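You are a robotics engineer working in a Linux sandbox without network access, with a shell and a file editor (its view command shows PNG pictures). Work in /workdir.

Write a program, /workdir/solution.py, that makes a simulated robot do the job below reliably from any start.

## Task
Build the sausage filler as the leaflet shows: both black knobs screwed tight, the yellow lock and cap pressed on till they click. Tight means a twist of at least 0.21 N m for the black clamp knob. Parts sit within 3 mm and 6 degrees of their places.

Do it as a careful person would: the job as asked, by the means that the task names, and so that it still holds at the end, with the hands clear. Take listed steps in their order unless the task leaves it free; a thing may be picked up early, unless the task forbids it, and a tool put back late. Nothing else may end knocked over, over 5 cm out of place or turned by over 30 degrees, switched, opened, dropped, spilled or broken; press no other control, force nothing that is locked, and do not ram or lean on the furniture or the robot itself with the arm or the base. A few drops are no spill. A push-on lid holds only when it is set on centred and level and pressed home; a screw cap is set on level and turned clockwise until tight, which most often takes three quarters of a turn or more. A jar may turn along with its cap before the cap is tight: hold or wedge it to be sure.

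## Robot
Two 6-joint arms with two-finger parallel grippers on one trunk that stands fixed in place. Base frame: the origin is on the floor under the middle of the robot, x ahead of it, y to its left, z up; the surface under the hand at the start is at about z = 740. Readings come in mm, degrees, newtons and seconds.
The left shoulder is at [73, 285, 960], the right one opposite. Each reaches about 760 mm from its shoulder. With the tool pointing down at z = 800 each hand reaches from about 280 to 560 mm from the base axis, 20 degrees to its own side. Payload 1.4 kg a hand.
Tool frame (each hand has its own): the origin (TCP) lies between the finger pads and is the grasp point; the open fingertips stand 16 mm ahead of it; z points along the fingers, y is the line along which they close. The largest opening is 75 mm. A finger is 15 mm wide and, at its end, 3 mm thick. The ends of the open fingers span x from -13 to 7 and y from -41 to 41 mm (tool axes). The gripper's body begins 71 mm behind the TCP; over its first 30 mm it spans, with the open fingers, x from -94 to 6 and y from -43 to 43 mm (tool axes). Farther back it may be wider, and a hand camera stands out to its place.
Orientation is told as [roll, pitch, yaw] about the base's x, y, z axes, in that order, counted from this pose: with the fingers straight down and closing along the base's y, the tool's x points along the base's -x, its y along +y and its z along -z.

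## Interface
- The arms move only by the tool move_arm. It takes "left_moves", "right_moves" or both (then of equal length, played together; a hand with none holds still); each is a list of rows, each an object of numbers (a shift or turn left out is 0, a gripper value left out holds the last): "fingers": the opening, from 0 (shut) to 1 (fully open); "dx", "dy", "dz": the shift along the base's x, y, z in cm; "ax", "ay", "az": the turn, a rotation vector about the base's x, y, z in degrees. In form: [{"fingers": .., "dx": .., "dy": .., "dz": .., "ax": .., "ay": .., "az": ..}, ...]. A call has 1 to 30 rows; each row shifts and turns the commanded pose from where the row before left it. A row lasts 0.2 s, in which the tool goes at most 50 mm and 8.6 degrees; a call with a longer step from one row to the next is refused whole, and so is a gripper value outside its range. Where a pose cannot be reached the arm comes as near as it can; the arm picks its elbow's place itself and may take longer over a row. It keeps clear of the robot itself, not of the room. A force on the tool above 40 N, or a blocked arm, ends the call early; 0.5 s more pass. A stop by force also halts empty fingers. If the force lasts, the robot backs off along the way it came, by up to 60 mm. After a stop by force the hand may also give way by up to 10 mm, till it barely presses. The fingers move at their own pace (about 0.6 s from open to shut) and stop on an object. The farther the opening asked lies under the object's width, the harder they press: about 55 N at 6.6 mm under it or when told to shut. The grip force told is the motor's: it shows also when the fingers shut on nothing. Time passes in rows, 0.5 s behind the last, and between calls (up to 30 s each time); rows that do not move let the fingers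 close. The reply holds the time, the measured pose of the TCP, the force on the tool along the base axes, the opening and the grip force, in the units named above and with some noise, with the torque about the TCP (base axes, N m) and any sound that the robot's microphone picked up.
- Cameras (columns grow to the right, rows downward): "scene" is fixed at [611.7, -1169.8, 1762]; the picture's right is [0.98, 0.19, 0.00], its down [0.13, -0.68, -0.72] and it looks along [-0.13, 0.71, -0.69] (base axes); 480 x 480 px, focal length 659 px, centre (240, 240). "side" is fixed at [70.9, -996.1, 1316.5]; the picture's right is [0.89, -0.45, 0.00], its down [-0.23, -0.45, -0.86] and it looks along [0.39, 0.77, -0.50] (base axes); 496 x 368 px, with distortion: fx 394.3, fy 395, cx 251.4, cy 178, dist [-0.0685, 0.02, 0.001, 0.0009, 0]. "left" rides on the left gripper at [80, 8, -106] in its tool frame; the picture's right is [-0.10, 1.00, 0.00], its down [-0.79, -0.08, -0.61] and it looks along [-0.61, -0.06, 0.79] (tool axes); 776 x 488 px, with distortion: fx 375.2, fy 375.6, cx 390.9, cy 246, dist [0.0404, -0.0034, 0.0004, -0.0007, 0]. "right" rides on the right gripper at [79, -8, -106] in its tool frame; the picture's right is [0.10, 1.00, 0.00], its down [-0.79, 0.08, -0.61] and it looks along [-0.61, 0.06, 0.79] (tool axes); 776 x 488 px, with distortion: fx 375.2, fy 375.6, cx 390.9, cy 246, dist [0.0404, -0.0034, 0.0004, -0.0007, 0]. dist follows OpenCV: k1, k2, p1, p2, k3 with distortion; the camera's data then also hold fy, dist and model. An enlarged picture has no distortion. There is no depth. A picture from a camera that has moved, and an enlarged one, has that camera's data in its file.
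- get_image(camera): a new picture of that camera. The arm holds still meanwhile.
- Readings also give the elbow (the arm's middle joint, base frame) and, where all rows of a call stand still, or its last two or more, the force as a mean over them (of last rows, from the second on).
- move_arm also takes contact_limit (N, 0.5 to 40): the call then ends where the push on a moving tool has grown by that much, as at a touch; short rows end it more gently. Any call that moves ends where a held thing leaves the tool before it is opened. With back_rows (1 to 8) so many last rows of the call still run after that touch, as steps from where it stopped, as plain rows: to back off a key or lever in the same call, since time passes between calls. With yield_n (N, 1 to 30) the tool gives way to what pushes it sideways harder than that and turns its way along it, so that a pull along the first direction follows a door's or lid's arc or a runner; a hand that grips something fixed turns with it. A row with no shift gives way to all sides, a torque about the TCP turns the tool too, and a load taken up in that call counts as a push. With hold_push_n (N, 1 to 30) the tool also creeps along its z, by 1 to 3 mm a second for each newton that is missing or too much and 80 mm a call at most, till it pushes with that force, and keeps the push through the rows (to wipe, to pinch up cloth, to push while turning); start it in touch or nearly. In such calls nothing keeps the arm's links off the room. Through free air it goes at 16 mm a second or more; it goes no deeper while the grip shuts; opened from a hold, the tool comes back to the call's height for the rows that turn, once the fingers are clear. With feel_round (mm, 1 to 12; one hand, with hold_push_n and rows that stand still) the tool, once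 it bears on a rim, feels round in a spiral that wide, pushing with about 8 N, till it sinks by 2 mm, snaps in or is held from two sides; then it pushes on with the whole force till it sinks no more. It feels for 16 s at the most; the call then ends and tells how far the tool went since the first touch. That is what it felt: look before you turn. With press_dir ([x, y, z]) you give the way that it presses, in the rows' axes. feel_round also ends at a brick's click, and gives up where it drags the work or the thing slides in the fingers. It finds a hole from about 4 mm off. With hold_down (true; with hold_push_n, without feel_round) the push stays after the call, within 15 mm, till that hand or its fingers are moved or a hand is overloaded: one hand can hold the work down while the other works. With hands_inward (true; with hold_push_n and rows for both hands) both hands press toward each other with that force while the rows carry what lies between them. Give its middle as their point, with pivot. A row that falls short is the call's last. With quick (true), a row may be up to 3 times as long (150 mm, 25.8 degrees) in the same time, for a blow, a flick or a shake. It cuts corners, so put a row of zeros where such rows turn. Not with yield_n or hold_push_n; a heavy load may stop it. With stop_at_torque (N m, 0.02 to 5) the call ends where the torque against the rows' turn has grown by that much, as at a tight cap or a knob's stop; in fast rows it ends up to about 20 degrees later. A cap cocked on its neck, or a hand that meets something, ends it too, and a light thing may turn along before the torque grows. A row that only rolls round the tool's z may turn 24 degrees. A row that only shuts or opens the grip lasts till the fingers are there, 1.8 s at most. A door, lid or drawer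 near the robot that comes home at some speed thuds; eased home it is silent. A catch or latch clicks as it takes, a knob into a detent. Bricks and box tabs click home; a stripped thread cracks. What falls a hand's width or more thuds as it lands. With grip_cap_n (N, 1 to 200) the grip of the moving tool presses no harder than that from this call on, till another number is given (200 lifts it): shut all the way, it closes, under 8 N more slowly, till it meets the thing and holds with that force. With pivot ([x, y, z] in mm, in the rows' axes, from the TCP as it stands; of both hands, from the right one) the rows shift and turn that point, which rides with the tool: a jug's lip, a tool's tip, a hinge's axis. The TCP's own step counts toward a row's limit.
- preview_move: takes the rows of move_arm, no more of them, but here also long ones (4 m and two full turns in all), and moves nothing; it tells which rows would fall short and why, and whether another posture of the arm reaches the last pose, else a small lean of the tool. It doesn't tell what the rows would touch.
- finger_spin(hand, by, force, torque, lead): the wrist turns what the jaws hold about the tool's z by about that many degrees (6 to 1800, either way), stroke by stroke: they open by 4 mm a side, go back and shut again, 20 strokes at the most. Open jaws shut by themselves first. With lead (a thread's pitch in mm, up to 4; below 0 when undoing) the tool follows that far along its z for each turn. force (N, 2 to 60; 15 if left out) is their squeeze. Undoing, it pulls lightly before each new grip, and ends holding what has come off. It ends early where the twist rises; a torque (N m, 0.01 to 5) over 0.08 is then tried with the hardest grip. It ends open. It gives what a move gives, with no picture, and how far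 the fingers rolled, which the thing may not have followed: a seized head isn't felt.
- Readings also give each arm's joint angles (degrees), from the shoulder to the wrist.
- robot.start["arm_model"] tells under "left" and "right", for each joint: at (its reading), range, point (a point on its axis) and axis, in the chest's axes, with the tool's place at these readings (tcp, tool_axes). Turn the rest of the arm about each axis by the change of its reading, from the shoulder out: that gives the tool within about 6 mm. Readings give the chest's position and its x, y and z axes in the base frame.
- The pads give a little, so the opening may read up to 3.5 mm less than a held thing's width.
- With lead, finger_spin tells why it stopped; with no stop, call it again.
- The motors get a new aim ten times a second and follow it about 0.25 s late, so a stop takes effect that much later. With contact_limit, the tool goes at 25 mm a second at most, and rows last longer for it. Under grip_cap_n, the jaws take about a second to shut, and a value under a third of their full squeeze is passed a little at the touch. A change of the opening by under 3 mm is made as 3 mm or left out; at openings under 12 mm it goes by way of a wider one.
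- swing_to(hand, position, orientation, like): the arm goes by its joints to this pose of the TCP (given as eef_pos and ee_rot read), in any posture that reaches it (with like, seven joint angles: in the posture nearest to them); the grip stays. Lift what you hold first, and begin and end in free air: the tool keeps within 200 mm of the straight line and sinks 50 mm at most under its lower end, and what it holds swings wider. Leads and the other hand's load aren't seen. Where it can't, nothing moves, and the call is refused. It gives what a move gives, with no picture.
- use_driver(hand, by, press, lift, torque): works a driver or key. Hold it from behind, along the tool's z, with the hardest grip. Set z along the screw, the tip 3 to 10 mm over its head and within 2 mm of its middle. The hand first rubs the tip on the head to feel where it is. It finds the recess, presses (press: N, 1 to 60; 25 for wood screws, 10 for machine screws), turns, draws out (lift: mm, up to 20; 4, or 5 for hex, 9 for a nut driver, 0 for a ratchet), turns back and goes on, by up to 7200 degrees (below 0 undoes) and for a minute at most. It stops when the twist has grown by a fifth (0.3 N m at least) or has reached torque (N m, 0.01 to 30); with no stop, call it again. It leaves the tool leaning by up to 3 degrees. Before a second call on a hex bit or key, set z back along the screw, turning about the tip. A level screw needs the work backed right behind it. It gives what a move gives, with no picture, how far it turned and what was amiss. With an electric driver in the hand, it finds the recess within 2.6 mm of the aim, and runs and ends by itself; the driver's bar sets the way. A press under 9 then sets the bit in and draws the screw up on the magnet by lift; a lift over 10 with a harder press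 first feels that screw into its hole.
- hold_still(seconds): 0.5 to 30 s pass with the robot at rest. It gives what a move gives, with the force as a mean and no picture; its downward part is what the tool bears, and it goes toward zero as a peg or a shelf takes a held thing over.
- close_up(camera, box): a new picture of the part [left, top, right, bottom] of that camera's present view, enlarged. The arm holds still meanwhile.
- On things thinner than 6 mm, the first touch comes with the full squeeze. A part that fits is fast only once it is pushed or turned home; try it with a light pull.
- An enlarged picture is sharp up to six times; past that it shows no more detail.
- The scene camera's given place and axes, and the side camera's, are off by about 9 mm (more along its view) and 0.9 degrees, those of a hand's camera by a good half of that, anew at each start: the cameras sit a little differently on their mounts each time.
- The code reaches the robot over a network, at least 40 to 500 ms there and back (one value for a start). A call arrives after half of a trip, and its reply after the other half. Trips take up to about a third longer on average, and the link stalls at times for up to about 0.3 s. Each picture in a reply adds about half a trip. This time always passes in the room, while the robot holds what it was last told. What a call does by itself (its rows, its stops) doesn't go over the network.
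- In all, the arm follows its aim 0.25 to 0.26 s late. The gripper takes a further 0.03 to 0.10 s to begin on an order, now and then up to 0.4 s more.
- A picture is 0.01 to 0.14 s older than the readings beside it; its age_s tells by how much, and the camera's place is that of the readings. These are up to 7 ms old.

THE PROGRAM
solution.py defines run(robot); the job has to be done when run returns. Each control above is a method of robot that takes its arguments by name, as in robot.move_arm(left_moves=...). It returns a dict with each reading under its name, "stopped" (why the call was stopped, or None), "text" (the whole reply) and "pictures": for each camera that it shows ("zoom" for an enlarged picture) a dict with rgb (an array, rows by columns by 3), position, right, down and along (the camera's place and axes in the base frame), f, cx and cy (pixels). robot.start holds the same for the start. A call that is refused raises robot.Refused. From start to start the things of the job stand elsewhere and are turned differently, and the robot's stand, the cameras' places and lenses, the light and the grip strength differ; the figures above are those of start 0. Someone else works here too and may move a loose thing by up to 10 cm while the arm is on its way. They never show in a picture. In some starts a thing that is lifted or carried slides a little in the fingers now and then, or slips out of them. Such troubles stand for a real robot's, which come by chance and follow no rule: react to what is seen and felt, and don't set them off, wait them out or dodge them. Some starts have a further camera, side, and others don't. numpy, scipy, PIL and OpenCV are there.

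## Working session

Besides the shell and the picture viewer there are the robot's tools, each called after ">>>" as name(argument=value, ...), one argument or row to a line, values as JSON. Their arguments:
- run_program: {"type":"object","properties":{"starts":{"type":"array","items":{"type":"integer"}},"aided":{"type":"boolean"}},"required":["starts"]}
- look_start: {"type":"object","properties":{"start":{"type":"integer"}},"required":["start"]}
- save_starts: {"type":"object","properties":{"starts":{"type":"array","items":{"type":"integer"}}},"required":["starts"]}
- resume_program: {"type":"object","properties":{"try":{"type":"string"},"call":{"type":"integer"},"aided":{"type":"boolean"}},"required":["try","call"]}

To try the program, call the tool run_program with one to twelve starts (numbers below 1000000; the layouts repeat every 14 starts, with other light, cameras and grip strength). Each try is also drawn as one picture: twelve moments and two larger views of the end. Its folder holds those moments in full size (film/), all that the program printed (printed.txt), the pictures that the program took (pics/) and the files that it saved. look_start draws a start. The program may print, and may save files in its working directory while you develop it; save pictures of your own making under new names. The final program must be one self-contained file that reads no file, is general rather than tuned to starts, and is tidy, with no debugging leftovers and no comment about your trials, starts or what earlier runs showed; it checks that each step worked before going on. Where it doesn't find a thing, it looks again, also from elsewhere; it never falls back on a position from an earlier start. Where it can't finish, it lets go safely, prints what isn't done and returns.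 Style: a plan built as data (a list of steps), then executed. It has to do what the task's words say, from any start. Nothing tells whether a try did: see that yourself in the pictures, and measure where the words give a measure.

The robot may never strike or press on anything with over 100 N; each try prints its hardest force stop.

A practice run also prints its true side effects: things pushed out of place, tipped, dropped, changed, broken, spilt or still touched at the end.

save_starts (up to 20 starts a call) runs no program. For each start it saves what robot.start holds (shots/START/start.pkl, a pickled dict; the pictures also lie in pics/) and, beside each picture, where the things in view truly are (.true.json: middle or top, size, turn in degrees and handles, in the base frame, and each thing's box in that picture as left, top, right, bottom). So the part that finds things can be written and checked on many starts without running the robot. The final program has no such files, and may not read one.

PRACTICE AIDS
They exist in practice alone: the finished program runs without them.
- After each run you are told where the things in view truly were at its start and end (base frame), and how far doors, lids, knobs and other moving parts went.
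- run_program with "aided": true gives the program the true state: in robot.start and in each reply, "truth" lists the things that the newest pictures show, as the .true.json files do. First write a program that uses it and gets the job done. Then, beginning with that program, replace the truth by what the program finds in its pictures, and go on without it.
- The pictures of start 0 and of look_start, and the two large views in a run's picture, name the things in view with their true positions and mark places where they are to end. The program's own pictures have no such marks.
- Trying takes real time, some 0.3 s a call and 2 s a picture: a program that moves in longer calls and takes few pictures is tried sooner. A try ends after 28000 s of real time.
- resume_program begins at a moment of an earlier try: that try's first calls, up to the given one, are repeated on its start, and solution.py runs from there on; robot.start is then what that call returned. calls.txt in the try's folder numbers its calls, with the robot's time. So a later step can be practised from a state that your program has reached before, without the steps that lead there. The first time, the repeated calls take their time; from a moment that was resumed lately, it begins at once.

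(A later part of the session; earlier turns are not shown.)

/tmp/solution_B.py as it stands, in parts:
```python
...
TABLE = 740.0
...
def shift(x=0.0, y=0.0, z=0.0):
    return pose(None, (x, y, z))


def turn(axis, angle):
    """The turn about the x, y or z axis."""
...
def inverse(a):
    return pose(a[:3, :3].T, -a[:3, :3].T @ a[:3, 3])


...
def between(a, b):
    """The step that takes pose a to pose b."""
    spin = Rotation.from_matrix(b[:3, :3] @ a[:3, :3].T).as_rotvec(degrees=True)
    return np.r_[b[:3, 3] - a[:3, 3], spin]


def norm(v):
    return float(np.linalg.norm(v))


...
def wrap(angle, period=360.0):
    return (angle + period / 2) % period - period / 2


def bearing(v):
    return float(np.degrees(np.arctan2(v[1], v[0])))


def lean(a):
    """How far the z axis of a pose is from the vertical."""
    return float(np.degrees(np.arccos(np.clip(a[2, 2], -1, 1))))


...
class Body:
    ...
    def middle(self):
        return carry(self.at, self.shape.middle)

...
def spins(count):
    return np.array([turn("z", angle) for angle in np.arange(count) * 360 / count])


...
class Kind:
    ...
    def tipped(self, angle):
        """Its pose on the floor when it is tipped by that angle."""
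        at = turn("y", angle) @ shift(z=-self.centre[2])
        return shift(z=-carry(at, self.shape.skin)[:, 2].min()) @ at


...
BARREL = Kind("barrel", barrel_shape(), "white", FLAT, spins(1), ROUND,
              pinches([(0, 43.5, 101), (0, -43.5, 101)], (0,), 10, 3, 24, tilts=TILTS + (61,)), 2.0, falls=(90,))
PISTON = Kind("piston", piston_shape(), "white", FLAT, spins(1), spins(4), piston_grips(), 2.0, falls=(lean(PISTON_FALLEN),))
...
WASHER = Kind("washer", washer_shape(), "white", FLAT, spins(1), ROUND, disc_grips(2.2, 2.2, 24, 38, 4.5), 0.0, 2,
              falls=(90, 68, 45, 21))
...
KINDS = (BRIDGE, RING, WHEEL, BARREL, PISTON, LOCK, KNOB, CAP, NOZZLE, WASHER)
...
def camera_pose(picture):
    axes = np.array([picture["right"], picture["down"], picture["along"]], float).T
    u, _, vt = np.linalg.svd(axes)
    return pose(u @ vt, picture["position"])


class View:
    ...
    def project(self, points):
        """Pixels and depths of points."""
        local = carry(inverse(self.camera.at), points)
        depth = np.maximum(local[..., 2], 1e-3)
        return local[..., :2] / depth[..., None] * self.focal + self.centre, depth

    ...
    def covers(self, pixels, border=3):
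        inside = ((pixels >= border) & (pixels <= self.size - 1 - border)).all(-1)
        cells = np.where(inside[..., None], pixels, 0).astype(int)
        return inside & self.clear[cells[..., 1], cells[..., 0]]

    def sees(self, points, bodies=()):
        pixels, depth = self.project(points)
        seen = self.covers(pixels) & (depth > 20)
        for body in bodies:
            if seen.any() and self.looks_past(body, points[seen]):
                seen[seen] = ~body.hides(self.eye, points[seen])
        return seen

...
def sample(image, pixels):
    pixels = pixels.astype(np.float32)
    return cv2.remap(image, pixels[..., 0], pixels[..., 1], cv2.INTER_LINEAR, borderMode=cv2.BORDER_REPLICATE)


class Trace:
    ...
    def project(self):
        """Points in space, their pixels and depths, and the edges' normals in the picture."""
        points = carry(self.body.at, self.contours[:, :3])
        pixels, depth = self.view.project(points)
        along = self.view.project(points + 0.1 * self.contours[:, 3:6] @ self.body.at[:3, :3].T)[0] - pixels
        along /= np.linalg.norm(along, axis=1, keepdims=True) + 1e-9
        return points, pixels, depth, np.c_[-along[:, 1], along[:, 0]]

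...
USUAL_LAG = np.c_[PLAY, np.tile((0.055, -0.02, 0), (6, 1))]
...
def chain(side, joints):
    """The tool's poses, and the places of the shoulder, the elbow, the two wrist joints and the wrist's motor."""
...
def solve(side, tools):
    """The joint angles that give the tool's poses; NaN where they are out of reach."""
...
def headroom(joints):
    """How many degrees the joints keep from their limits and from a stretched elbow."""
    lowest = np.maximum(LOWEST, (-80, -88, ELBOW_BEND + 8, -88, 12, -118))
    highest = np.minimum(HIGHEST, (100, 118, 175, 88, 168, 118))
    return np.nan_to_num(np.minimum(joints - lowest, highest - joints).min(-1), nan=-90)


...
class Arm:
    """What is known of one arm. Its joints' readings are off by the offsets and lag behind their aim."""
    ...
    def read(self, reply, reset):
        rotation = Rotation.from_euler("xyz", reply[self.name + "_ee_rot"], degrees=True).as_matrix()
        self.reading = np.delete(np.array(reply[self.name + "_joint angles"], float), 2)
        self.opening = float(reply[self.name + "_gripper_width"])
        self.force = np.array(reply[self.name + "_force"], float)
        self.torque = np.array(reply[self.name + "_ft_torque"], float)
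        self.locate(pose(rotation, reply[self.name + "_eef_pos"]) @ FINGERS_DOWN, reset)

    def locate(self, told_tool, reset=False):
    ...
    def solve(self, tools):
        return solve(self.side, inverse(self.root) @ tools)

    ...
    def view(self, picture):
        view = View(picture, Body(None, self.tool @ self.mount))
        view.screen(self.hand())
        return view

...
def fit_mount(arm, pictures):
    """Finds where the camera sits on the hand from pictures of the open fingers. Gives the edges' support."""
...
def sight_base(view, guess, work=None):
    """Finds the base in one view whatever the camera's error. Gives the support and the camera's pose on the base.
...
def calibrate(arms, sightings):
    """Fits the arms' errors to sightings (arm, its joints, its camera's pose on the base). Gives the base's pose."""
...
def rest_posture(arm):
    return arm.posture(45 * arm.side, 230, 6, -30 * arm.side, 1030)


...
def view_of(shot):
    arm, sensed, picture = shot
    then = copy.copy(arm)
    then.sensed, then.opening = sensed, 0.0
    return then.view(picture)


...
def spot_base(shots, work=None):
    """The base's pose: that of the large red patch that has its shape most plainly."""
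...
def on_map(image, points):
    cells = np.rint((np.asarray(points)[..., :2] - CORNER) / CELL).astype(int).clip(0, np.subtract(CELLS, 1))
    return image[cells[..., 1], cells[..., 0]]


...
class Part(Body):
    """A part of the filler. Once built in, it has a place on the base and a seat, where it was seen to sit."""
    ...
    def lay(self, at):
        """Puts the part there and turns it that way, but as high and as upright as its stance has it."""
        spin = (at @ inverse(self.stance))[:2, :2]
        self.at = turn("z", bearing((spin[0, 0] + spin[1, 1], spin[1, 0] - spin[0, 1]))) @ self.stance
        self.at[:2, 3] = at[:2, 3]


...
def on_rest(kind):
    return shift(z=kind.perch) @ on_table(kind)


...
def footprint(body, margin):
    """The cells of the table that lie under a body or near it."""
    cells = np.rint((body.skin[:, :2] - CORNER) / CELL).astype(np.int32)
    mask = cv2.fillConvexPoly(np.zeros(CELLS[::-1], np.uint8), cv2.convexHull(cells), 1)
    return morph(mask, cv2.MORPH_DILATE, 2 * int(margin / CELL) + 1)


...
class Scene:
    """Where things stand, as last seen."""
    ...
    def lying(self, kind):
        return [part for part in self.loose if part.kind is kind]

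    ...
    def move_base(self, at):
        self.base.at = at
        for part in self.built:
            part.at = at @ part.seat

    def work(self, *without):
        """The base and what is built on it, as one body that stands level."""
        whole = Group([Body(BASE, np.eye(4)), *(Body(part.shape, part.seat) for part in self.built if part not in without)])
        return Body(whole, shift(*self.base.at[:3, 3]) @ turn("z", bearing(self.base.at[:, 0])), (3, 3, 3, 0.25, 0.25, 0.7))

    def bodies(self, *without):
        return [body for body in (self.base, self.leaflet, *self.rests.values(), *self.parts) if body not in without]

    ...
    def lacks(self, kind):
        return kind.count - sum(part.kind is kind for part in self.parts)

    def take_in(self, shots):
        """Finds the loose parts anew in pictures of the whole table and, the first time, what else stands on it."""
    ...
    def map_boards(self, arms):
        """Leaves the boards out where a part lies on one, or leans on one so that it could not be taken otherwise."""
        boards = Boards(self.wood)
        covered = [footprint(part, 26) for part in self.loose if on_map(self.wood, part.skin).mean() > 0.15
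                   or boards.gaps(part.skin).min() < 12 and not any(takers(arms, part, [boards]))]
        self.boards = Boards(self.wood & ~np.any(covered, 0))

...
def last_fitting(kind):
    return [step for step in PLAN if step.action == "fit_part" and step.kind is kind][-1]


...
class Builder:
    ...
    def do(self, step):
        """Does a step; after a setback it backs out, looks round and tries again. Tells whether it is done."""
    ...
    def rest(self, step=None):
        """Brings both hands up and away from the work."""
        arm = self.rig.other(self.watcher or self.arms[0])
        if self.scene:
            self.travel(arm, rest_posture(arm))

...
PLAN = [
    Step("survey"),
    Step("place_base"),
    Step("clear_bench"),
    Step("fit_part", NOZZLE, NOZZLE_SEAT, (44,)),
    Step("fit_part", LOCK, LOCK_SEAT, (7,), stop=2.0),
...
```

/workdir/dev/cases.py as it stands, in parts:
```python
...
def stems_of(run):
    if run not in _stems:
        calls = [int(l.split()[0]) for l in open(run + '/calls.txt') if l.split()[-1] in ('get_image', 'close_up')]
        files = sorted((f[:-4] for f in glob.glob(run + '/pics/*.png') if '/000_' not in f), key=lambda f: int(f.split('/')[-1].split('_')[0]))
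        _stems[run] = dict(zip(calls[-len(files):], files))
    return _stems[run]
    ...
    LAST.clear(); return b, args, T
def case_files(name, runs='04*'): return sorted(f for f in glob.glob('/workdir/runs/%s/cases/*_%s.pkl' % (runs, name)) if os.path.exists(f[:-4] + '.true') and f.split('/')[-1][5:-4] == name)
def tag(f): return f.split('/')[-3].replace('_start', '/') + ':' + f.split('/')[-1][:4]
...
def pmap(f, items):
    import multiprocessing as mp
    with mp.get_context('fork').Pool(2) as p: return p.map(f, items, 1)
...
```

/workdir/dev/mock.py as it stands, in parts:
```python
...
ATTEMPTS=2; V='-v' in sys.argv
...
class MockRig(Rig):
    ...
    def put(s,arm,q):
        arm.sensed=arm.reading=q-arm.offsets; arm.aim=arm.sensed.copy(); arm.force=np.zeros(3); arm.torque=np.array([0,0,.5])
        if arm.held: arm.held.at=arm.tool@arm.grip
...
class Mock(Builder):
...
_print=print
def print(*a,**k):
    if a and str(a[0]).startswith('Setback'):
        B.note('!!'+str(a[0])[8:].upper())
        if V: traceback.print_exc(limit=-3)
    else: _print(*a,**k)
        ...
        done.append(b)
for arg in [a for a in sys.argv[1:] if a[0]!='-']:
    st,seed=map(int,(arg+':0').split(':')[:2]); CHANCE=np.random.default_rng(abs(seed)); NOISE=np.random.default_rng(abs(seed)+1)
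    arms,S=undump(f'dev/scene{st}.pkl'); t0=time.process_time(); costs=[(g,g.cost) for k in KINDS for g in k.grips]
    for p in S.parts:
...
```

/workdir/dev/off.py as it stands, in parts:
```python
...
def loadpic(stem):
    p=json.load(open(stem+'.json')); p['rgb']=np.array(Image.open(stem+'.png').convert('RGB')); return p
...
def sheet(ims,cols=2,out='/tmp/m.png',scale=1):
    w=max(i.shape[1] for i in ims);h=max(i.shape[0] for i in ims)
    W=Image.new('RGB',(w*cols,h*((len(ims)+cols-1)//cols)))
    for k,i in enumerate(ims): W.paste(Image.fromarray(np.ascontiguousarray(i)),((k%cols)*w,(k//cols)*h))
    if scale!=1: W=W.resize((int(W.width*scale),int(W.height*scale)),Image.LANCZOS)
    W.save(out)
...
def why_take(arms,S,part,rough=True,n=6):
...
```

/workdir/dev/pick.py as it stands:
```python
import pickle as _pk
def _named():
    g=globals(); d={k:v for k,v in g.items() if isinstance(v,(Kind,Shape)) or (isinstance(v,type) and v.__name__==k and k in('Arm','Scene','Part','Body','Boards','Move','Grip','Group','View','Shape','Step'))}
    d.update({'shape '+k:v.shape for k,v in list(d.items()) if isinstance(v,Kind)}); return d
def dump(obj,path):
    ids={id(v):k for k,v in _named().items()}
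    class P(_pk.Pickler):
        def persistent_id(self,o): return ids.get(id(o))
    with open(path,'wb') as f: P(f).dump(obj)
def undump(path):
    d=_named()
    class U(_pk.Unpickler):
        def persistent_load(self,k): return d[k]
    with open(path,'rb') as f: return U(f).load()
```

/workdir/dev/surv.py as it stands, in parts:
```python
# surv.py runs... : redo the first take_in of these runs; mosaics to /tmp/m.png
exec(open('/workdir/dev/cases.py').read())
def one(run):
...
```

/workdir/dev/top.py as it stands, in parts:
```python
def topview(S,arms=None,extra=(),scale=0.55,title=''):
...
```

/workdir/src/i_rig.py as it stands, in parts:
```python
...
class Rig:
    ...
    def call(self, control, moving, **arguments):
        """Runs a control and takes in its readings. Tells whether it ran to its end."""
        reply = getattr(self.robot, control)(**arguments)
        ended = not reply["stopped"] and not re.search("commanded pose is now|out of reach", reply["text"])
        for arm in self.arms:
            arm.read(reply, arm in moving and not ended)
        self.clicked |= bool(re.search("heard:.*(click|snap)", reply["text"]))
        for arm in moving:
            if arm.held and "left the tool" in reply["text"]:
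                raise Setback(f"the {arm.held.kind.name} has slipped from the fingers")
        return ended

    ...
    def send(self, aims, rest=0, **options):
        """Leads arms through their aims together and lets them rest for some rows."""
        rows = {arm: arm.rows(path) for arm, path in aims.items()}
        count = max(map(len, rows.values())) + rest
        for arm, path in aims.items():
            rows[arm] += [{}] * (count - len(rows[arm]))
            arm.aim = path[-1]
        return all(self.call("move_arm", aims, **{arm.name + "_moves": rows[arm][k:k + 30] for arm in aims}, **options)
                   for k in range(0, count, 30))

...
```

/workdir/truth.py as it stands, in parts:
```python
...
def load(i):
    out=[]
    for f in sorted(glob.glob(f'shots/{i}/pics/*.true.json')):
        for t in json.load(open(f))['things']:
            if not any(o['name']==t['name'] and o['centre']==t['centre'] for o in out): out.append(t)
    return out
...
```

```bash
cd /workdir; cat > dev/plain.py <<'E'
# rebuilds calibration and sweeps of a plain-build run from its pictures
exec(open('/workdir/dev/cases.py').read())
def calls_of(run): return [(int(l.split()[0]), l.split()[-1]) for l in open(run + '/calls.txt') if l[0].isdigit()]
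def sweeps_of(run):
    C = calls_of(run); s = ''.join({'move_arm': 'm', 'get_image': 'g', 'close_up': 'c'}.get(k, 's') for _, k in C); st = stems_of(run)
    out = []
    for m in re.finditer('(m+gg){7,}', s):
        g = [C[k][0] for k in range(*m.span()) if s[k] == 'g'][-14:]
        out.append((g[0], [st[c] for c in g]))
    return out
def shots_from(arms, stems):
    shots = []
    for k, f in enumerate(stems):
        p = loadpic(f); arm = arms[k % 2]; arm.held = None; arm.locate(camera_pose(p) @ inverse(arm.told_mount), True); shots.append((arm, arm.sensed, p))
    return shots
def rebuild(name):
    run = '/workdir/runs/' + name; cache = '/tmp/plain_%s.pkl' % name
    if os.path.exists(cache): return undump(cache)
    start = pickle.load(open('/workdir/shots/%s/start.pkl' % name.split('start')[1], 'rb')); arms = [Arm(n, start) for n in ('left', 'right')]
    st = stems_of(run); calls = sorted(st); first, stems = sweeps_of(run)[0]
    early = [st[c] for c in calls if c < first]
    for k, arm in enumerate(arms): fit_mount(arm, [loadpic(f) for f in early[k::2]]); arm.opening = 0.0
    shots = shots_from(arms, stems); spot = spot_base(shots)[:2, 3]; sightings = []; good = {a: 0 for a in arms}
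    for c in [c for c in calls if c > first][14:]:
        p = loadpic(st[c]); best = None
        arm = arms[good[arms[0]] >= 4 or (good[arms[1]] > 0)]
        for a in (arm, arms[1]):
            q = solve(a.side, camera_pose(p) @ inverse(a.told_mount))
            if np.isfinite(q).all() and np.abs(between(chain(a.side, q)[0] @ a.told_mount, camera_pose(p))).max() < .5 and headroom(q) > 5: arm = a; break
        arm.locate(camera_pose(p) @ inverse(arm.told_mount), True); support, camera = sight_base(arm.view(p), spot)
        if support > 0.74: sightings.append((arm, arm.sensed, camera)); good[arm] += 1
        if good[arms[1]] >= 4 or len(sightings) >= 8 or c > first + 60: break
    base = calibrate(arms, sightings); dump((arms, base), cache); return arms, base
E
cat > /tmp/q2.py <<'E'
exec(open('/workdir/dev/plain.py').read())
def one(s):
    name='051_start%d'%s; arms,base=rebuild(name); sw=sweeps_of('/workdir/runs/'+name)
    return s,[c for c,_ in sw],base[:2,3],[a.offsets for a in arms]
for r in pmap(one,list(range(82,94))): print(r)
E
export OMP_NUM_THREADS=1 OPENBLAS_NUM_THREADS=1; time python3 /tmp/q2.py; cat truth.py; python3 -c "
import pickle;L=pickle.load(open('/workdir/dev/layouts.pkl','rb'));print(type(L)); print(L[5])" | cut -c1-1500
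```

```text
(82, [13], array([ 519.2, -149.1]), [array([-0.3, -0.4, -0.1, -0.3, -0.3, -5.5]), array([ 0.1,  0.2,  0.1, -1.9, -0.2, -0. ])])
(83, [13, 281, 418, 446, 474, 502, 530, 558, 586], array([560.2, -70. ]), [array([ 0.1, -0.1,  0. ,  1.1,  1.3,  1.1]), array([ 0.2, -0.3,  0. ,  4.1,  2.1,  3.1])])
(84, [13], array([ 529.1, -123.2]), [array([0.3, 0.1, 0. , 4.2, 3.9, 3.6]), array([-0. ,  0.2,  0.1, -1.1,  0.2, -1.2])])
(85, [13], array([626.2,  18.2]), [array([ 0.1,  0.1, -0.1, -2.8,  1. , -0.2]), array([-0.1, -0.2,  0. ,  1.7,  1. , -3.9])])
(86, [13], array([ 399.2, -195. ]), [array([-0.5,  0.4, -0. ,  2.4, -0.8,  1.8]), array([-0.1,  0.2, -0.2,  4.1,  2.9, -0.9])])
(87, [13], array([ 389.9, -170.4]), [array([-0.2, -0.1,  0.1, -1.6, -0.4, -1.7]), array([ 0. , -0.1, -0.3, -0.9,  0.8, -2. ])])
(88, [13, 362], array([639. ,  47.9]), [array([-0.2,  0. , -0.1,  2.1, -0.6,  0.7]), array([-0.4,  0. ,  0. , -0.6, -1.2,  2.8])])
(89, [13, 58, 157, 193, 629, 679, 715, 765, 801, 870, 927, 1001, 1065, 1123], array([541. , 206.6]), [array([-0.1,  0.1, -0.2, -0. ,  0.7,  1.8]), array([ 0.1, -0.1,  0.1, -0.6,  0.5, -3.2])])
(90, [13, 59, 165, 217], array([576.2, -39. ]), [array([ 0.2,  0.4, -0.2,  5.3, -1.7, -0.2]), array([-0.2, -0.1,  0.2,  2.5, -0. ,  1.4])])
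(91, [13], array([ 474.8, -155. ]), [array([ 0.3, -0.2, -0.1, -2.5,  3.8, -1.8]), array([-0. , -0.2, -0. ,  3.9, -0.1, -2.1])])
(92, [13], array([531.1, -56.5]), [array([-0.2,  0.6, -0.5, -0.4, -0.7, -3.5]), array([-0.8,  0.1, -0.2, -1. , -2.4,  0.6])])
(93, [13], array([644. ,   9.7]), [array([ 0.2,  0. ,  0.2, -0.7,  1.9, -2. ]), array([-0.2,  0.1,  0.3,  1.6,  0.6, -5.3])])
import json,glob,pickle
def load(i):
    out=[]
    for f in sorted(glob.glob(f'shots/{i}/pics/*.true.json')):
        for t in json.load(open(f))['things']:
            if not any(o['name']==t['name'] and o['centre']==t['centre'] for o in out): out.append(t)
    return out
if __name__=='__main__':
    A={i:load(i) for i in range(14)}
    names=sorted({t['name'] for a in A.values() for t in a})
    for n in names:
        print(n, {tuple(t['size']) for a in A.values() for t in a if t['name']==n})
        print('   ',' | '.join(f"{i}:"+';'.join("%d,%d,%d y%d t%d"%(*t['centre'],t['yaw'],t['tilt']) for t in A[i] if t['name']==n) for i in range(14)))
    for i in range(14):
        s=pickle.load(open(f'shots/{i}/start.pkl','rb'))
        print(i,s['left_eef_pos'],s['left_ee_rot'],s['right_eef_pos'],s['right_ee_rot'],s['chest position'],list(s['pictures']))
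<class 'dict'>
[{'name': 'sausage filler base', 'centre': [538.0, 209.0, 841.0], 'size': [190.0, 130.0, 203.0], 'yaw': -137.0, 'tilt': 0, 'foot_top_z': [740.0, 943.0], 'box': [309, 163, 502, 395]}, {'name': 'filling nozzle', 'centre': [397.0, 20.0, 753.0], 'size': [36.0, 90.0, 36.0], 'yaw': 82.0, 'tilt': 7, 'foot_top_z': [730.0, 776.0], 'box': [148, 96, 221, 199]}, {'name': 'blue sealing ring', 'centre': [246.0, 312.0, 756.0], 'size': [90.0, 90.0, 4.0], 'yaw': -47.0, 'tilt': 0, 'foot_top_z': [754.0, 758.0]}, {'name': 'filler barrel', 'centre': [454.0, 382.0, 795.0], 'size': [90.0, 90.0, 110.0], 'yaw': -108.0, 'tilt': 0, 'foot_top_z': [740.0, 850.0], 'box': [532, 125, 703, 280]}, {'name': 'piston', 'centre': [277.0, 468.0, 829.0], 'size': [82.0, 82.0, 179.0], 'yaw': -9.0, 'tilt': 0, 'foot_top_z': [740.0, 919.0], 'box': [731, -7, 771, -2]}, {'name': 'red bridge', 'centre': [605.0, -39.0, 761.0], 'size': [176.0, 44.0, 10.0], 'yaw': -23.0, 'tilt': 0, 'foot_top_z': [756.0, 766.0], 'box': [197, 258, 242, 310]}, {'name': 'nylon washer', 'centre': [464.0, -83.0, 742.0], 'size': [24.0, 24.0, 4.0], 'yaw': -53.0, 'tilt': 0, 'foot_top_z': [740.0, 744.0], 'box': [117, 206, 145, 227]}, {'name': 'nylon washer', 'centre': [654.0, -292.0, 751.0], 'size': [24.0, 24.0, 4.0], 'yaw': -75.0, 'tilt': 70, 'foot_top_z': [736.0, 766.0], 'box': [33, 345, 59, 355]}, {'name': 'hand wheel', 'centre': [612.0, -270.0, 747.0], 'size': [90.0, 90.0, 14.0], 'yaw': -62.0, 'tilt': 0, 'foot_top_z': [740.0, 754.0], 'box': [-3, 29
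real	0m33.389s
user	1m1.960s
sys	0m0.600s
```

```bash
cd /workdir; cat > /tmp/q3.py <<'E'
exec(open('/workdir/dev/plain.py').read())
_fp=find_parts; OUT=[]; CAND=[]
def fp(shots,stances,marks,others,depth):
    r=_fp(shots,stances,marks,others,depth)
    w=[(m,p) for m,p in r if m>0.3 and p.kind is WASHER]
    if w: OUT.append('   d%d '%depth+' '.join('%s@%.0f(%.0f,%.0f)%.2f'%(p.kind.name[-4:],lean(p.at),*p.middle[:2],m) for m,p in w[:8])); CAND.extend((m,p.at) for m,p in w)
    return r
find_parts=fp
def one(job):
    s,ks=job; name='051_start%d'%s; arms,base=rebuild(name); sw=sweeps_of('/workdir/runs/'+name); S=Scene(base); OUT.clear()
    for k in ks:
        CAND.clear(); shots=shots_from(arms,sw[k][1]); OUT.append('%d sweep %d'%(s,sw[k][0]))
        if k: S.move_base(spot_base(shots))
        S.take_in(shots); dump((arms,S,list(CAND)),'/tmp/sw_%d_%d.pkl'%(s,sw[k][0]))
        OUT.append('   => '+' '.join('%s@%.0f(%.0f,%.0f)'%(p.kind.name[-4:],lean(p.at),*p.middle[:2]) for p in S.parts if p.kind is WASHER)+' lacks '+str([k.name for k in KINDS if S.lacks(k)]))
    return '\n'.join(OUT)+'\n   true '+str([t['centre'][:2] for t in LAYOUTS[s%14] if 'nylon' in t['name']])
for r in pmap(one,[(89,[0,1,2,3]),(90,[0,1])]+[(s,[0]) for s in (82,83,84,85,86,87,88,91,92,93)]): print(r)
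E
export OMP_NUM_THREADS=1 OPENBLAS_NUM_THREADS=1; time python3 /tmp/q3.py
```

```text
89 sweep 13
   d2 sher@0(464,-87)0.63 sher@0(709,72)0.39 sher@0(475,99)0.37 sher@0(364,32)0.32
   d8 sher@0(464,-83)0.68 sher@0(454,-85)0.40 sher@0(709,72)0.39 sher@0(475,99)0.37 sher@0(707,226)0.35 sher@0(293,431)0.32
   => sher@0(464,-87) lacks ['washer']
89 sweep 58
   d2 sher@0(464,-86)0.62
   d8 sher@0(464,-86)0.62 sher@0(465,-79)0.49 sher@0(454,-84)0.35 sher@0(460,-71)0.32
   => sher@0(464,-87) lacks ['washer']
89 sweep 157
   d2 sher@0(463,-83)0.68 sher@0(543,17)0.33
   d8 sher@0(463,-83)0.68 sher@0(456,-82)0.45 sher@0(543,17)0.33 sher@0(296,304)0.31
   d4 sher@90(602,199)0.61 sher@89(346,190)0.34 sher@89(393,557)0.32 sher@91(410,586)0.32 sher@90(831,418)0.30
   => sher@0(464,-87) sher@90(602,199) lacks []
89 sweep 193
   d2 sher@0(706,75)0.33
   d8 sher@0(707,74)0.37
   d4 sher@90(484,547)0.33 sher@90(247,503)0.31 sher@91(645,-13)0.31
   => sher@0(464,-87) lacks ['washer']
   true [[464.0, -83.0], [654.0, -292.0]]
90 sweep 13
   d2 sher@0(321,13)0.53 sher@0(444,-98)0.51 sher@0(613,330)0.42 sher@0(708,-63)0.38 sher@0(554,322)0.37 sher@0(429,-54)0.36
   => sher@0(321,13) sher@0(444,-98) lacks []
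90 sweep 59
   => sher@0(321,13) sher@0(444,-98) lacks []
   true [[320.0, 13.0], [440.0, -92.0]]
82 sweep 13
   d2 sher@0(346,-44)0.72 sher@0(325,-507)0.65
   => sher@0(346,-44) sher@0(325,-507) lacks ['yellow cap']
   true [[348.0, -46.0], [327.0, -505.0]]
83 sweep 13
   d2 sher@0(344,-301)0.70 sher@0(445,-121)0.53 sher@0(458,-346)0.35
   => sher@0(344,-301) sher@0(445,-121) lacks []
   true [[443.0, -116.0], [345.0, -299.0]]
84 sweep 13
   d2 sher@0(318,-428)0.70 sher@0(453,-372)0.69
   => sher@0(318,-428) sher@0(453,-372) lacks []
   true [[453.0, -368.0], [318.0, -423.0]]
85 sweep 13
   d2 sher@0(349,-278)0.76 sher@0(392,-121)0.68 sher@0(530,-226)0.43 sher@0(528,-147)0.40 sher@0(420,-31)0.31
   => sher@0(349,-278) sher@0(392,-121) lacks []
   true [[390.0, -120.0], [349.0, -279.0]]
86 sweep 13
   d2 sher@0(219,-258)0.79 sher@0(454,-368)0.69 sher@0(529,-372)0.40
   => sher@0(219,-258) sher@0(454,-368) lacks []
   true [[456.0, -364.0], [222.0, -260.0]]
87 sweep 13
   d2 sher@0(259,-323)0.74 sher@0(350,-497)0.70 sher@0(458,-555)0.34
   => sher@0(259,-323) sher@0(350,-497) lacks []
   true [[261.0, -321.0], [352.0, -494.0]]
88 sweep 13
   d2 sher@0(369,-45)0.73 sher@0(420,35)0.69 sher@0(423,40)0.61 sher@0(511,-221)0.43
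   => sher@0(369,-45) sher@0(420,35) lacks []
   true [[369.0, -46.0], [420.0, 37.0]]
91 sweep 13
   d2 sher@0(380,-496)0.77 sher@0(601,-632)0.60
   => sher@0(380,-496) sher@0(601,-632) lacks []
   true [[378.0, -499.0], [598.0, -631.0]]
92 sweep 13
   d2 sher@0(373,2)0.64 sher@0(283,-38)0.60 sher@0(397,-366)0.39
   => sher@0(373,2) sher@0(283,-38) lacks []
   true [[280.0, -36.0], [370.0, 3.0]]
93 sweep 13
   d2 sher@0(459,-49)0.68 sher@0(535,-258)0.67 sher@0(563,-354)0.36 sher@0(585,-149)0.34
   => sher@0(459,-49) sher@0(535,-258) lacks []
   true [[459.0, -52.0], [533.0, -257.0]]/workdir/src/k_scene.py:158: RuntimeWarning: Mean of empty slice.
  apart = [0.5 + 0.9 * marks[footprint(part, 8)].mean() if part.toppled else 1 for part in kept]
numpy/_core/_methods.py:144: RuntimeWarning: invalid value encountered in scalar divide
  ret = ret.dtype.type(ret / rcount)

real	2m53.382s
user	5m28.666s
sys	0m0.969s
```

```bash
cd /workdir; cat > /tmp/q4.py <<'E'
exec(open('/workdir/dev/plain.py').read())
def lift(view,body,others):
    skin=body.skin[:150]
    if view.sees(skin,others).mean()<.4: return None
    px=view.project(skin[view.sees(skin,(body,*others))])[0]
    if len(px)<10: return None
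    mid=px.mean(0); ring=view.project(body.middle+1.25*body.shape.reach*spins(24)[:,:3,:2][:,:2,0]@view.camera.at[:3,:2].T)[0]
    ring=ring[view.covers(ring)]
    if len(ring)<8: return None
    g=view.tone[...,1]
    return np.percentile(sample(g,px[None]),70)-np.median(sample(g,ring[None]))
def one(f):
    s,c=map(int,f[:-4].split('_')[1:]); arms,S,C=undump(f); sw=dict(sweeps_of('/workdir/runs/051_start%d'%s)); views=[view_of(x) for x in shots_from(arms,sw[c])]
    T=[t['centre'][:2] for t in LAYOUTS[s%14] if 'nylon' in t['name']]; out=[]; seen=[]
    if s==89: C=C+[(0,shift(654,-292,TABLE)@turn('z',y)@WASHER.tipped(70)) for y in (-28,152)]
    for m,at in C:
        if any(norm(at-o)<1 for o in seen): continue
        seen.append(at); p=Part(WASHER,at); true=min(norm(p.middle[:2]-t) for t in T)<9
        others=[b for b in S.bodies() if getattr(b,'kind',0) is not WASHER]
        L=[(l,(300/norm(p.middle-v.eye))**2) for v in views for l in [lift(v,p,others)] if l is not None]
        out.append('%s%.2f@%.0f:%.2f'%('*'*int(true),m,lean(at),sum(l*w for l,w in L)/max(sum(w for l,w in L),1e-6)))
    return '%d/%d '%(s,c)+'  '.join(out)
for r in pmap(one,sorted(glob.glob('/tmp/sw_*.pkl'))): print(r)
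E
export OMP_NUM_THREADS=1 OPENBLAS_NUM_THREADS=1; time python3 /tmp/q4.py
```

```text
82/13 *0.72@0:0.18  *0.65@0:0.26
83/13 *0.70@0:0.20  *0.53@0:0.25  0.35@0:-0.13
84/13 *0.70@0:0.17  *0.69@0:0.20
85/13 *0.76@0:0.22  *0.68@0:0.27  0.43@0:-0.19  0.40@0:-0.18  0.31@0:-0.38
86/13 *0.79@0:0.31  *0.69@0:0.20  0.40@0:-0.16
87/13 *0.74@0:0.26  *0.70@0:0.25  0.34@0:0.52
88/13 *0.73@0:0.21  *0.69@0:0.24  *0.61@0:0.26  0.43@0:-0.14
89/13 *0.63@0:0.20  0.39@0:-0.22  0.37@0:-0.31  0.32@0:-0.68  *0.68@0:0.23  0.40@0:0.12  0.35@0:0.09  0.32@0:-0.08  *0.00@70:-0.15  *0.00@70:0.10
89/157 *0.68@0:0.22  0.33@0:-0.09  *0.45@0:0.19  0.31@0:-0.08  0.61@90:-0.01  0.34@89:-0.08  0.32@89:-0.05  0.32@91:-0.13  0.30@90:0.06  *0.00@70:0.05  *0.00@70:0.16
89/193 0.33@0:-0.16  0.37@0:-0.18  0.33@90:-0.04  0.31@90:-0.16  0.31@91:0.05  *0.00@70:-0.06  *0.00@70:0.09
89/58 *0.62@0:0.18  *0.49@0:0.23  0.35@0:0.11  0.32@0:0.07  *0.00@70:0.11  *0.00@70:0.06
90/13 *0.53@0:0.17  *0.51@0:0.18  0.42@0:0.00  0.38@0:0.25  0.37@0:0.00  0.36@0:-0.18
90/59 
91/13 *0.77@0:0.21  *0.60@0:0.32
92/13 *0.64@0:0.18  *0.60@0:0.17  0.39@0:-0.02
93/13 *0.68@0:0.23  *0.67@0:0.20  0.36@0:-0.12  0.34@0:-0.09
real	0m6.323s
user	0m10.969s
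sys	0m0.568s
```

```bash
cd /workdir; cat > /tmp/q5.py <<'E'
exec(open('/workdir/dev/plain.py').read())
name='051_start83'; arms,base=rebuild(name); sw=sweeps_of('/workdir/runs/'+name); S=Scene(base)
S.take_in(shots_from(arms,sw[0][1])); print([(p.kind.name,p.middle) for p in S.parts])
shots=shots_from(arms,sw[2][1])
S.move_base(spot_base(shots))
for step in PLAN[3:8]:
    if step.action=='fit_part': p=S.lying(step.kind)[0]; p.place=p.seat=step.seat
S.move_base(spot_base(shots,S.work())); S.take_in(shots); S.map_boards(arms)
print(S.base.at[:3,3],[(p.kind.name,p.middle,lean(p.at),bearing(p.at[:,2])) for p in S.loose])
dump((arms,S),'/tmp/s83.pkl')
E
export OMP_NUM_THREADS=1 OPENBLAS_NUM_THREADS=1; time python3 /tmp/q5.py; sed -n 385,420p runs/051_start83/calls.txt | tr '\n' '|'; cat dev/top.py
```

```text
[('yellow cap', array([ 367.8, -414.5,  748.4])), ('red bridge', array([ 611.8, -295.4,  760.8])), ('black knob', array([ 450.6, -331. ,  748.5])), ('black knob', array([381.2, -76.3, 748.5])), ('hand wheel', array([ 526.5, -463.3,  747. ])), ('barrel', array([596.8, 123.6, 795. ])), ('blue ring', array([453.6, 339.2, 756. ])), ('yellow lock', array([553.9, 410.3, 746.5])), ('piston', array([659.6, 364.8, 829.2])), ('washer', array([ 343.6, -300.7,  742. ])), ('nozzle', array([361.1, 197.1, 752.9])), ('washer', array([ 444.8, -121.2,  742. ]))]
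385 796.3 s get_image|386 796.6 s close_up|387 801.5 s move_arm|388 802.4 s swing_to|389 808.1 s move_arm|390 809.2 s swing_to|391 810.7 s move_arm|392 815.8 s move_arm|393 816.7 s swing_to|394 816.8 s get_image|395 817.2 s close_up|396 820.4 s move_arm|397 821.2 s swing_to|398 821.4 s get_image|399 821.8 s close_up|400 824.8 s move_arm|401 824.9 s get_image|402 825.3 s close_up|403 827.5 s move_arm|404 829.8 s move_arm|405 831.1 s move_arm|406 834.0 s move_arm|407 834.2 s get_image|408 837.7 s move_arm|409 839.2 s move_arm|410 841.9 s move_arm|411 843.3 s move_arm|412 844.8 s move_arm|413 849.8 s move_arm|414 850.6 s swing_to|415 852.1 s move_arm|416 853.0 s swing_to|417 856.5 s move_arm|418 856.7 s get_image|419 857.0 s get_image|420 862.2 s move_arm|def topview(S,arms=None,extra=(),scale=0.55,title=''):
    im=np.full((CELLS[1],CELLS[0],3),235,np.uint8); im[S.room<0]=(190,190,190); im[S.boards.away<0]=(200,170,110)
    im=cv2.resize(im,None,fx=CELL*scale,fy=CELL*scale,interpolation=cv2.INTER_NEAREST)
    px=lambda p:np.rint((np.asarray(p)[...,:2]-CORNER+2)*scale).astype(np.int32)
    C=dict(white=(255,255,255),yellow=(240,210,0),blue=(0,60,230),red=(200,0,0),black=(20,20,20))
    for b in (*S.rests.values(),S.base,*S.parts):
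        col=C[b.kind.hue] if hasattr(b,'kind') else (170,40,40) if b is S.base else (200,170,110)
        h=cv2.convexHull(px(b.skin)); cv2.fillConvexPoly(im,h,col); cv2.polylines(im,[h],True,(0,0,0))
        if getattr(b,'kind',0) in (PISTON,): cv2.circle(im,tuple(px(b.middle).tolist()),3,(0,0,0),-1)
    cv2.line(im,*[tuple(px(carry(S.base.at,p)).tolist()) for p in ((0,0,0),(0,-150,0))],(0,0,0),2)
    for pts,col in extra: cv2.polylines(im,[px(pts)],False,col,1)
    for s in (1,-1):
        for r in (430,640): cv2.circle(im,tuple(px((60,300*s)).tolist()),int(r*scale),(0,160,0))
    im=np.ascontiguousarray(im.transpose(1,0,2)[::-1,::-1][int(130*scale):])
    cv2.putText(im,title,(4,14),0,.5,(0,0,0)); return imTraceback (most recent call last):
  File "/tmp/q5.py", line 5, in <module>
    S.move_base(spot_base(shots))
                ~~~~~~~~~^^^^^^^
  File "/workdir/src/j_survey.py", line 90, in spot_base
    raise Setback("the base is not to be seen")
Setback: the base is not to be seen

real	0m29.543s
user	0m29.342s
sys	0m0.152s
```

```bash
cd /workdir; sed -i 's/^S.move_base(spot_base(shots))$//' /tmp/q5.py; cat >> /tmp/q5.py <<'E'
exec(open('/workdir/dev/top.py').read()); sheet([topview(S,scale=.7)],1)
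p=S.lying(PISTON)[0]; print(why_take(arms,S,p))
E
export OMP_NUM_THREADS=1 OPENBLAS_NUM_THREADS=1; time python3 /tmp/q5.py
```

```text
[('yellow cap', array([ 367.8, -414.5,  748.4])), ('red bridge', array([ 611.8, -295.4,  760.8])), ('black knob', array([ 450.6, -331. ,  748.5])), ('black knob', array([381.2, -76.3, 748.5])), ('hand wheel', array([ 526.5, -463.3,  747. ])), ('barrel', array([596.8, 123.6, 795. ])), ('blue ring', array([453.6, 339.2, 756. ])), ('yellow lock', array([553.9, 410.3, 746.5])), ('piston', array([659.6, 364.8, 829.2])), ('washer', array([ 343.6, -300.7,  742. ])), ('nozzle', array([361.1, 197.1, 752.9])), ('washer', array([ 444.8, -121.2,  742. ]))]
[440.7 -83.3 740. ] [('yellow cap', array([ 367.8, -414.5,  748.4]), 0.0, 0.0), ('red bridge', array([ 611.8, -295.4,  760.8]), 0.0, 0.0), ('black knob', array([ 450.6, -331. ,  748.5]), 0.0, 0.0), ('black knob', array([381.2, -76.3, 748.5]), 0.0, 0.0), ('hand wheel', array([ 526.5, -463.3,  747. ]), 0.0, 0.0), ('washer', array([ 343.6, -300.7,  742. ]), 0.0, 0.0), ('washer', array([ 444.8, -121.2,  742. ]), 0.0, 0.0), ('piston', array([653.5, 112.4, 763.4]), 103.1, -93.65749922092206)]
[(('left', 'table'), 1)]
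real	1m35.599s
user	1m35.305s
sys	0m0.175s
```

View /tmp/m.png

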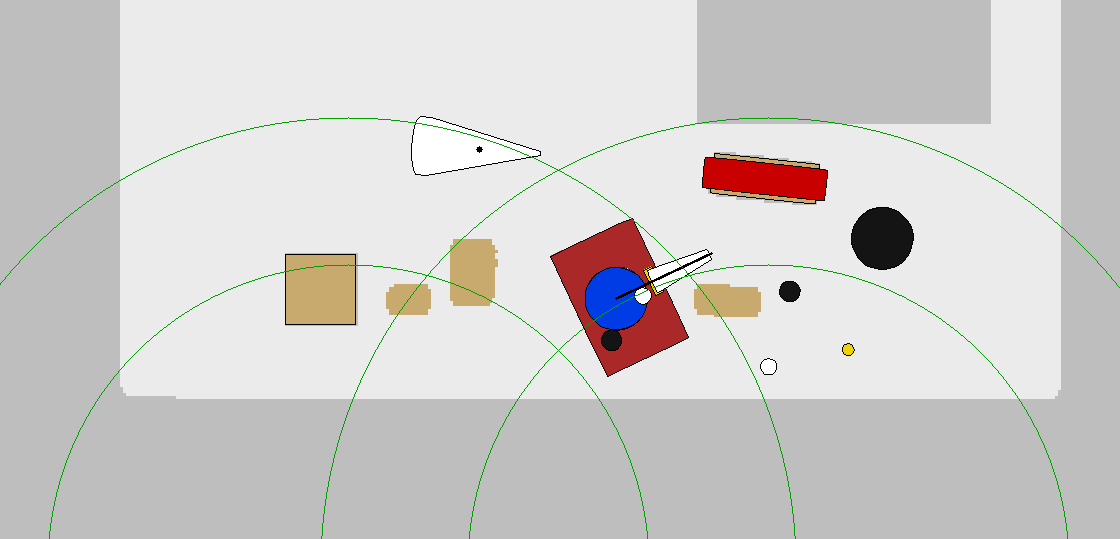

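```bash
cd /workdir; grep -h -o "Setback: .*" runs/04[6-9]*/printed.txt runs/04[6-9]*/log.txt runs/051*/printed.txt 2>/dev/null | cut -c1-70 | sort | uniq -c | sort -rn | head -40; echo; grep -l "has slipped" runs/0[3-5]*/{log,printed}.txt 2>/dev/null | while read f; do echo $f $(grep -o "the [a-z ]* has slipped" $f | sed 's/ has slipped//;s/the //' | tr '\n' ','); done; for s in 82 84 85 86 87 88 90 91 92 93; do echo $s $(cat runs/051_start$s/printed.txt); done
```

```text
      9 Setback: the washer is not where it was.
      7 Setback: the piston cannot be moved.
      6 Setback: the washer is not to be seen. uncover < fetch < bring < fit_p
      6 Setback: the washer cannot be moved. park < fetch < bring < fit_part <
      6 Setback: the hand wheel does not go in. engage < insert < fit_part < d
      4 Setback: the right hand cannot reach there.
      3 Setback: the piston is not to be seen.
      3 Setback: the fingers missed the washer.
      3 Setback: the black knob does not sit well.
      3 Setback: the base is not where it was.
      2 Setback: the washer cannot be moved.
      2 Setback: the red bridge has slipped from the fingers. call < <genexpr>
      2 Setback: the red bridge cannot be made out over the base. engage < ins
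      2 Setback: the piston is not to be seen. uncover < fetch < bring < fit_p
      2 Setback: the black knob is not to be seen.
      2 Setback: the barrel is not where it was.
      1 Setback: the yellow cap is not where it was.
      1 Setback: the washer is not where it was. take < fetch < bring < fit_pa
      1 Setback: the washer is not to be seen on its seat.
      1 Setback: the washer has slipped from the fingers.
      1 Setback: the washer cannot be made out over the base. engage < insert 
      1 Setback: the red bridge has slipped from the fingers.
      1 Setback: the piston is not where it was laid. lay_down < park < fetch 
      1 Setback: the piston is not to be seen on its seat.
      1 Setback: the piston has slipped from the fingers. call < <genexpr> < s
      1 Setback: the piston has slipped from the fingers.
      1 Setback: the left hand was stopped on its way. drive < travel < take <
      1 Setback: the left hand meets something. settle < grasp < take < fetch 
      1 Setback: the hand wheel is not where it was. take < fetch < bring < fi
      1 Setback: the hand wheel has slipped from the fingers. call < <genexpr>
      1 Setback: the hand wheel has slipped from the fingers.
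      1 Setback: the hand wheel does not sit well. fit_part < do
      1 Setback: the fingers missed the rod.
      1 Setback: the fingers missed the barrel.
      1 Setback: the blue ring has slipped from the fingers. call < <genexpr> 
      1 Setback: the blue ring has slipped from the fingers.
      1 Setback: the blue ring does not sit well.
      1 Setback: the black knob is not where it was. take < park < place_base 
      1 Setback: the black knob is not where it was. take < park < fetch < bri
      1 Setback: the black knob is not where it was.

runs/043_start35/log.txt red bridge,
runs/043_start39/log.txt piston,red bridge,
runs/046_start52/log.txt piston,
runs/048_start60/log.txt blue ring,
runs/048_start65/log.txt hand wheel,
runs/048_start66/log.txt red bridge,
runs/048_start68/log.txt red bridge,
runs/043_start35/printed.txt red bridge,
runs/043_start39/printed.txt piston,red bridge,
runs/046_start52/printed.txt piston,
runs/048_start60/printed.txt blue ring,
runs/048_start65/printed.txt hand wheel,
runs/048_start66/printed.txt red bridge,
runs/048_start68/printed.txt red bridge,
runs/049_start75/printed.txt washer,
runs/049_start76/printed.txt red bridge,hand wheel,
runs/049_start81/printed.txt black knob,
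runs/051_start83/printed.txt blue ring,piston,
82 The sausage filler is built.
84 The sausage filler is built.
85 The sausage filler is built.
86 The sausage filler is built.
87 The sausage filler is built.
88 Setback: the barrel is not where it was. The sausage filler is built.
90 Setback: the base is not where it was. Setback: the base is not where it was. The sausage filler is built.
91 The sausage filler is built.
92 The sausage filler is built.
93 The sausage filler is built.
```

```bash
cd /workdir; cat > dev/fall.py <<'E'
# fall.py piston|barrel layouts... : planning after a fall at random places (N seeds each)
src=open('/workdir/dev/mock.py').read(); exec(src[:src.index("for arg in [a for a in sys.argv")])
import multiprocessing as mp
KIND={'piston':PISTON,'barrel':BARREL}[sys.argv[1]]; N=int(os.environ.get('N',4)); ATTEMPTS=3
def ready(st):
    global B,CHANCE,NOISE
    f='/tmp/pre_%d_%s.pkl'%(st,KIND.name)
    if not os.path.exists(f):
        CHANCE=np.random.default_rng(0); NOISE=np.random.default_rng(1); arms,S=undump(f'dev/scene{st}.pkl')
        for p in S.parts: p.place=p.seat=None; p.stance=on_rest(p.kind)[0]; p.shape=p.kind.shape; p.lay(p.at)
        if st==5: S.lying(WASHER)[1].at[:2,3]=(640,-335)
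        S.wood=S.boards.away<0; S.map_boards(arms); S.planned=None; S.mistaken=[]; B=Mock(arms,S)
        for a in arms: a.held=None; a.astray=False; a.opening=0; a.lag=USUAL_LAG.copy(); B.rig.put(a,rest_posture(a))
        for step in PLAN:
            if step.kind in (BARREL,PISTON): B.rest(); dump((arms,S),'/tmp/pre_%d_%s.pkl'%(st,step.kind.name))
            if step.kind is PISTON: break
            B.do(step)
    return undump(f)
def one(job):
    global B,CHANCE,NOISE
    st,seed=job; costs=[(g,g.cost) for k in KINDS for g in k.grips]; arms,S=ready(st); CHANCE=np.random.default_rng(seed); NOISE=rng=np.random.default_rng(100*st+seed); p=S.lying(KIND)[0]; a,b=p.middle[:2],S.base.middle[:2]
    for k in range(999):
        spot=a+rng.uniform(0,1)*(b-a)+rng.normal(0,50+k/5,2); yaw=rng.uniform(0,360); p.stance=p.at=shift(*spot,TABLE)@turn('z',yaw)@KIND.tipped(KIND.falls[0])
        if on_map(S.room,p.skin).min()>3 and all(not (footprint(p,4)&footprint(o,0)).any() for o in S.bodies(p)): break
    B=Mock(arms,S); t0=time.process_time(); at=p.at; im=topview(S,scale=.4,title=str(job)); ok=B.do(last_fitting(KIND))
    if not ok: p0=p.at; dump((arms,S,at),'/tmp/fell_%s_%d_%d.pkl'%(KIND.name,st,seed)); sheet([im],1,'/tmp/fell_%s_%d_%d.png'%(KIND.name,st,seed))
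    for g,c in costs: g.cost=c
    out=[t for i,t in enumerate(B.out) if i==0 or t!=B.out[i-1]]; r=[norm(spot-a.shoulder[:2]) for a in arms]; sh=arms[int(np.argmin(r))].shoulder
    return '%d:%d %s r%.0f rel%.0f cpu%.0f %s'%(st,seed,'OK' if ok else 'FAIL',min(r),wrap(yaw-bearing(np.r_[spot,0]-sh)),time.process_time()-t0,', '.join(out).replace(KIND.name.upper(),'').replace(KIND.name,''))
jobs=[tuple(map(int,a.split(':'))) for a in sys.argv[2:] if ':' in a]+[(int(a),s) for a in sys.argv[2:] if a.isdigit() for s in range(N)]
def prep(st): ready(st)
with mp.get_context('fork').Pool(2) as P: P.map(prep,sorted({j[0] for j in jobs}),1)
with mp.get_context('fork').Pool(2) as P:
    for r in P.imap(one,jobs): _print(r,flush=True)
E
export OMP_NUM_THREADS=1 OPENBLAS_NUM_THREADS=1; time N=3 timeout 570 python3 dev/fall.py piston 0 1 2 3 4 5 6 7 8 9 10 11 12 13 2>&1 | cut -c1-170
```

```text
0:0 OK r633 rel-123 cpu2 park (l 17.6),  l41>41 c3.2
0:1 OK r526 rel1 cpu3 park (l 12.5), park (l 8.3),  l41>41 c3.9
0:2 OK r498 rel47 cpu4 park (l 11.3), park (l 8.1),  l41>41 c3.8
1:0 OK r481 rel26 cpu3 park (l 12.4), park (l 11.0),  l53>53 c5.6
1:1 OK r562 rel124 cpu2 park (l 11.2),  l41>41 c4.4
1:2 FAIL r646 rel93 cpu2 !! THE  CANNOT BE MOVED.
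2:0 OK r505 rel59 cpu5 park (l 11.7), park (l 8.2),  l53>53 c7.0
2:1 OK r542 rel119 cpu3 park (l 9.8),  r41>41 c4.0
2:2 FAIL r580 rel-36 cpu2 !! THE  CANNOT BE MOVED.
3:0 FAIL r542 rel-86 cpu2 !! THE  CANNOT BE MOVED.
3:1 FAIL r554 rel63 cpu2 !! THE  CANNOT BE MOVED.
3:2 FAIL r622 rel-121 cpu2 !! THE  CANNOT BE MOVED.
4:0 OK r516 rel115 cpu3 park (l 9.9),  l41>41 c3.8
4:1 OK r490 rel-38 cpu4 park (l 13.2), park (l 9.1),  l34>34 c2.9
4:2 OK r506 rel116 cpu2 park (l 9.9),  l41>41 c3.9
5:0 OK r375 rel-31 cpu8 park (l 9.5), park (r 10.4),  l26>26 c1.9
5:1 OK r355 rel-23 cpu3 park (l 13.7),  l53>53 c5.4
5:2 OK r301 rel17 cpu11 park (l 8.8),  l26>26 c2.4
6:0 OK r451 rel-30 cpu6 park (l 12.2), park (l 8.8),  l41>41 c3.7
6:1 OK r434 rel-148 cpu4 park (l 15.1),  l34>34 c2.9
6:2 OK r454 rel-146 cpu4 park (l 15.6),  l34>34 c3.0
7:0 OK r650 rel-172 cpu3 park (l 16.2),  l53>53 c5.9
7:1 FAIL r736 rel59 cpu2 !! THE  CANNOT BE MOVED.
7:2 FAIL r625 rel-33 cpu2 !! THE  CANNOT BE MOVED.
8:0 OK r434 rel40 cpu4 park (l 10.8), park (l 8.1),  l34>34 c3.2
8:1 OK r438 rel142 cpu3 park (l 14.8),  l34>34 c2.6
8:2 OK r440 rel-147 cpu4 park (l 15.4),  l34>34 c2.7
9:0 OK r508 rel88 cpu5 park (l 14.0), park (l 14.6),  l47>47 c4.4
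9:1 OK r519 rel-52 cpu4 park (l 12.9), park (l 10.2),  l47>47 c6.2
9:2 OK r530 rel-59 cpu4 park (l 14.5), park (l 9.1),  l47>47 c5.7
10:0 OK r487 rel85 cpu3 park (l 14.0),  l53>53 c5.4
10:1 FAIL r657 rel42 cpu2 !! THE  CANNOT BE MOVED.
10:2 OK r481 rel150 cpu2 park (l 18.0),  l34>34 c3.5
11:0 OK r515 rel-28 cpu8 park (r 14.3), park (l 9.6),  l70>70 c10.2
11:1 OK r534 rel-52 cpu5 park (l 14.1), park (l 8.4),  l70>70 c10.9
11:2 OK r494 rel-84 cpu5 park (l 11.6), park (l 8.4),  l70>70 c10.8
12:0 FAIL r589 rel-155 cpu2 !! THE  CANNOT BE MOVED.
12:1 FAIL r571 rel-21 cpu2 !! THE  CANNOT BE MOVED.
12:2 OK r532 rel103 cpu3 park (l 22.2),  l53>53 c7.6
13:0 OK r500 rel61 cpu4 park (l 12.5), park (l 9.9),  l41>41 c4.6
13:1 OK r553 rel10 cpu5 park (l 15.0), park (l 8.9),  l41>41 c4.0
13:2 FAIL r555 rel84 cpu2 !! THE  CANNOT BE MOVED.
real	4m38.481s
user	8m45.350s
sys	0m8.047s
```

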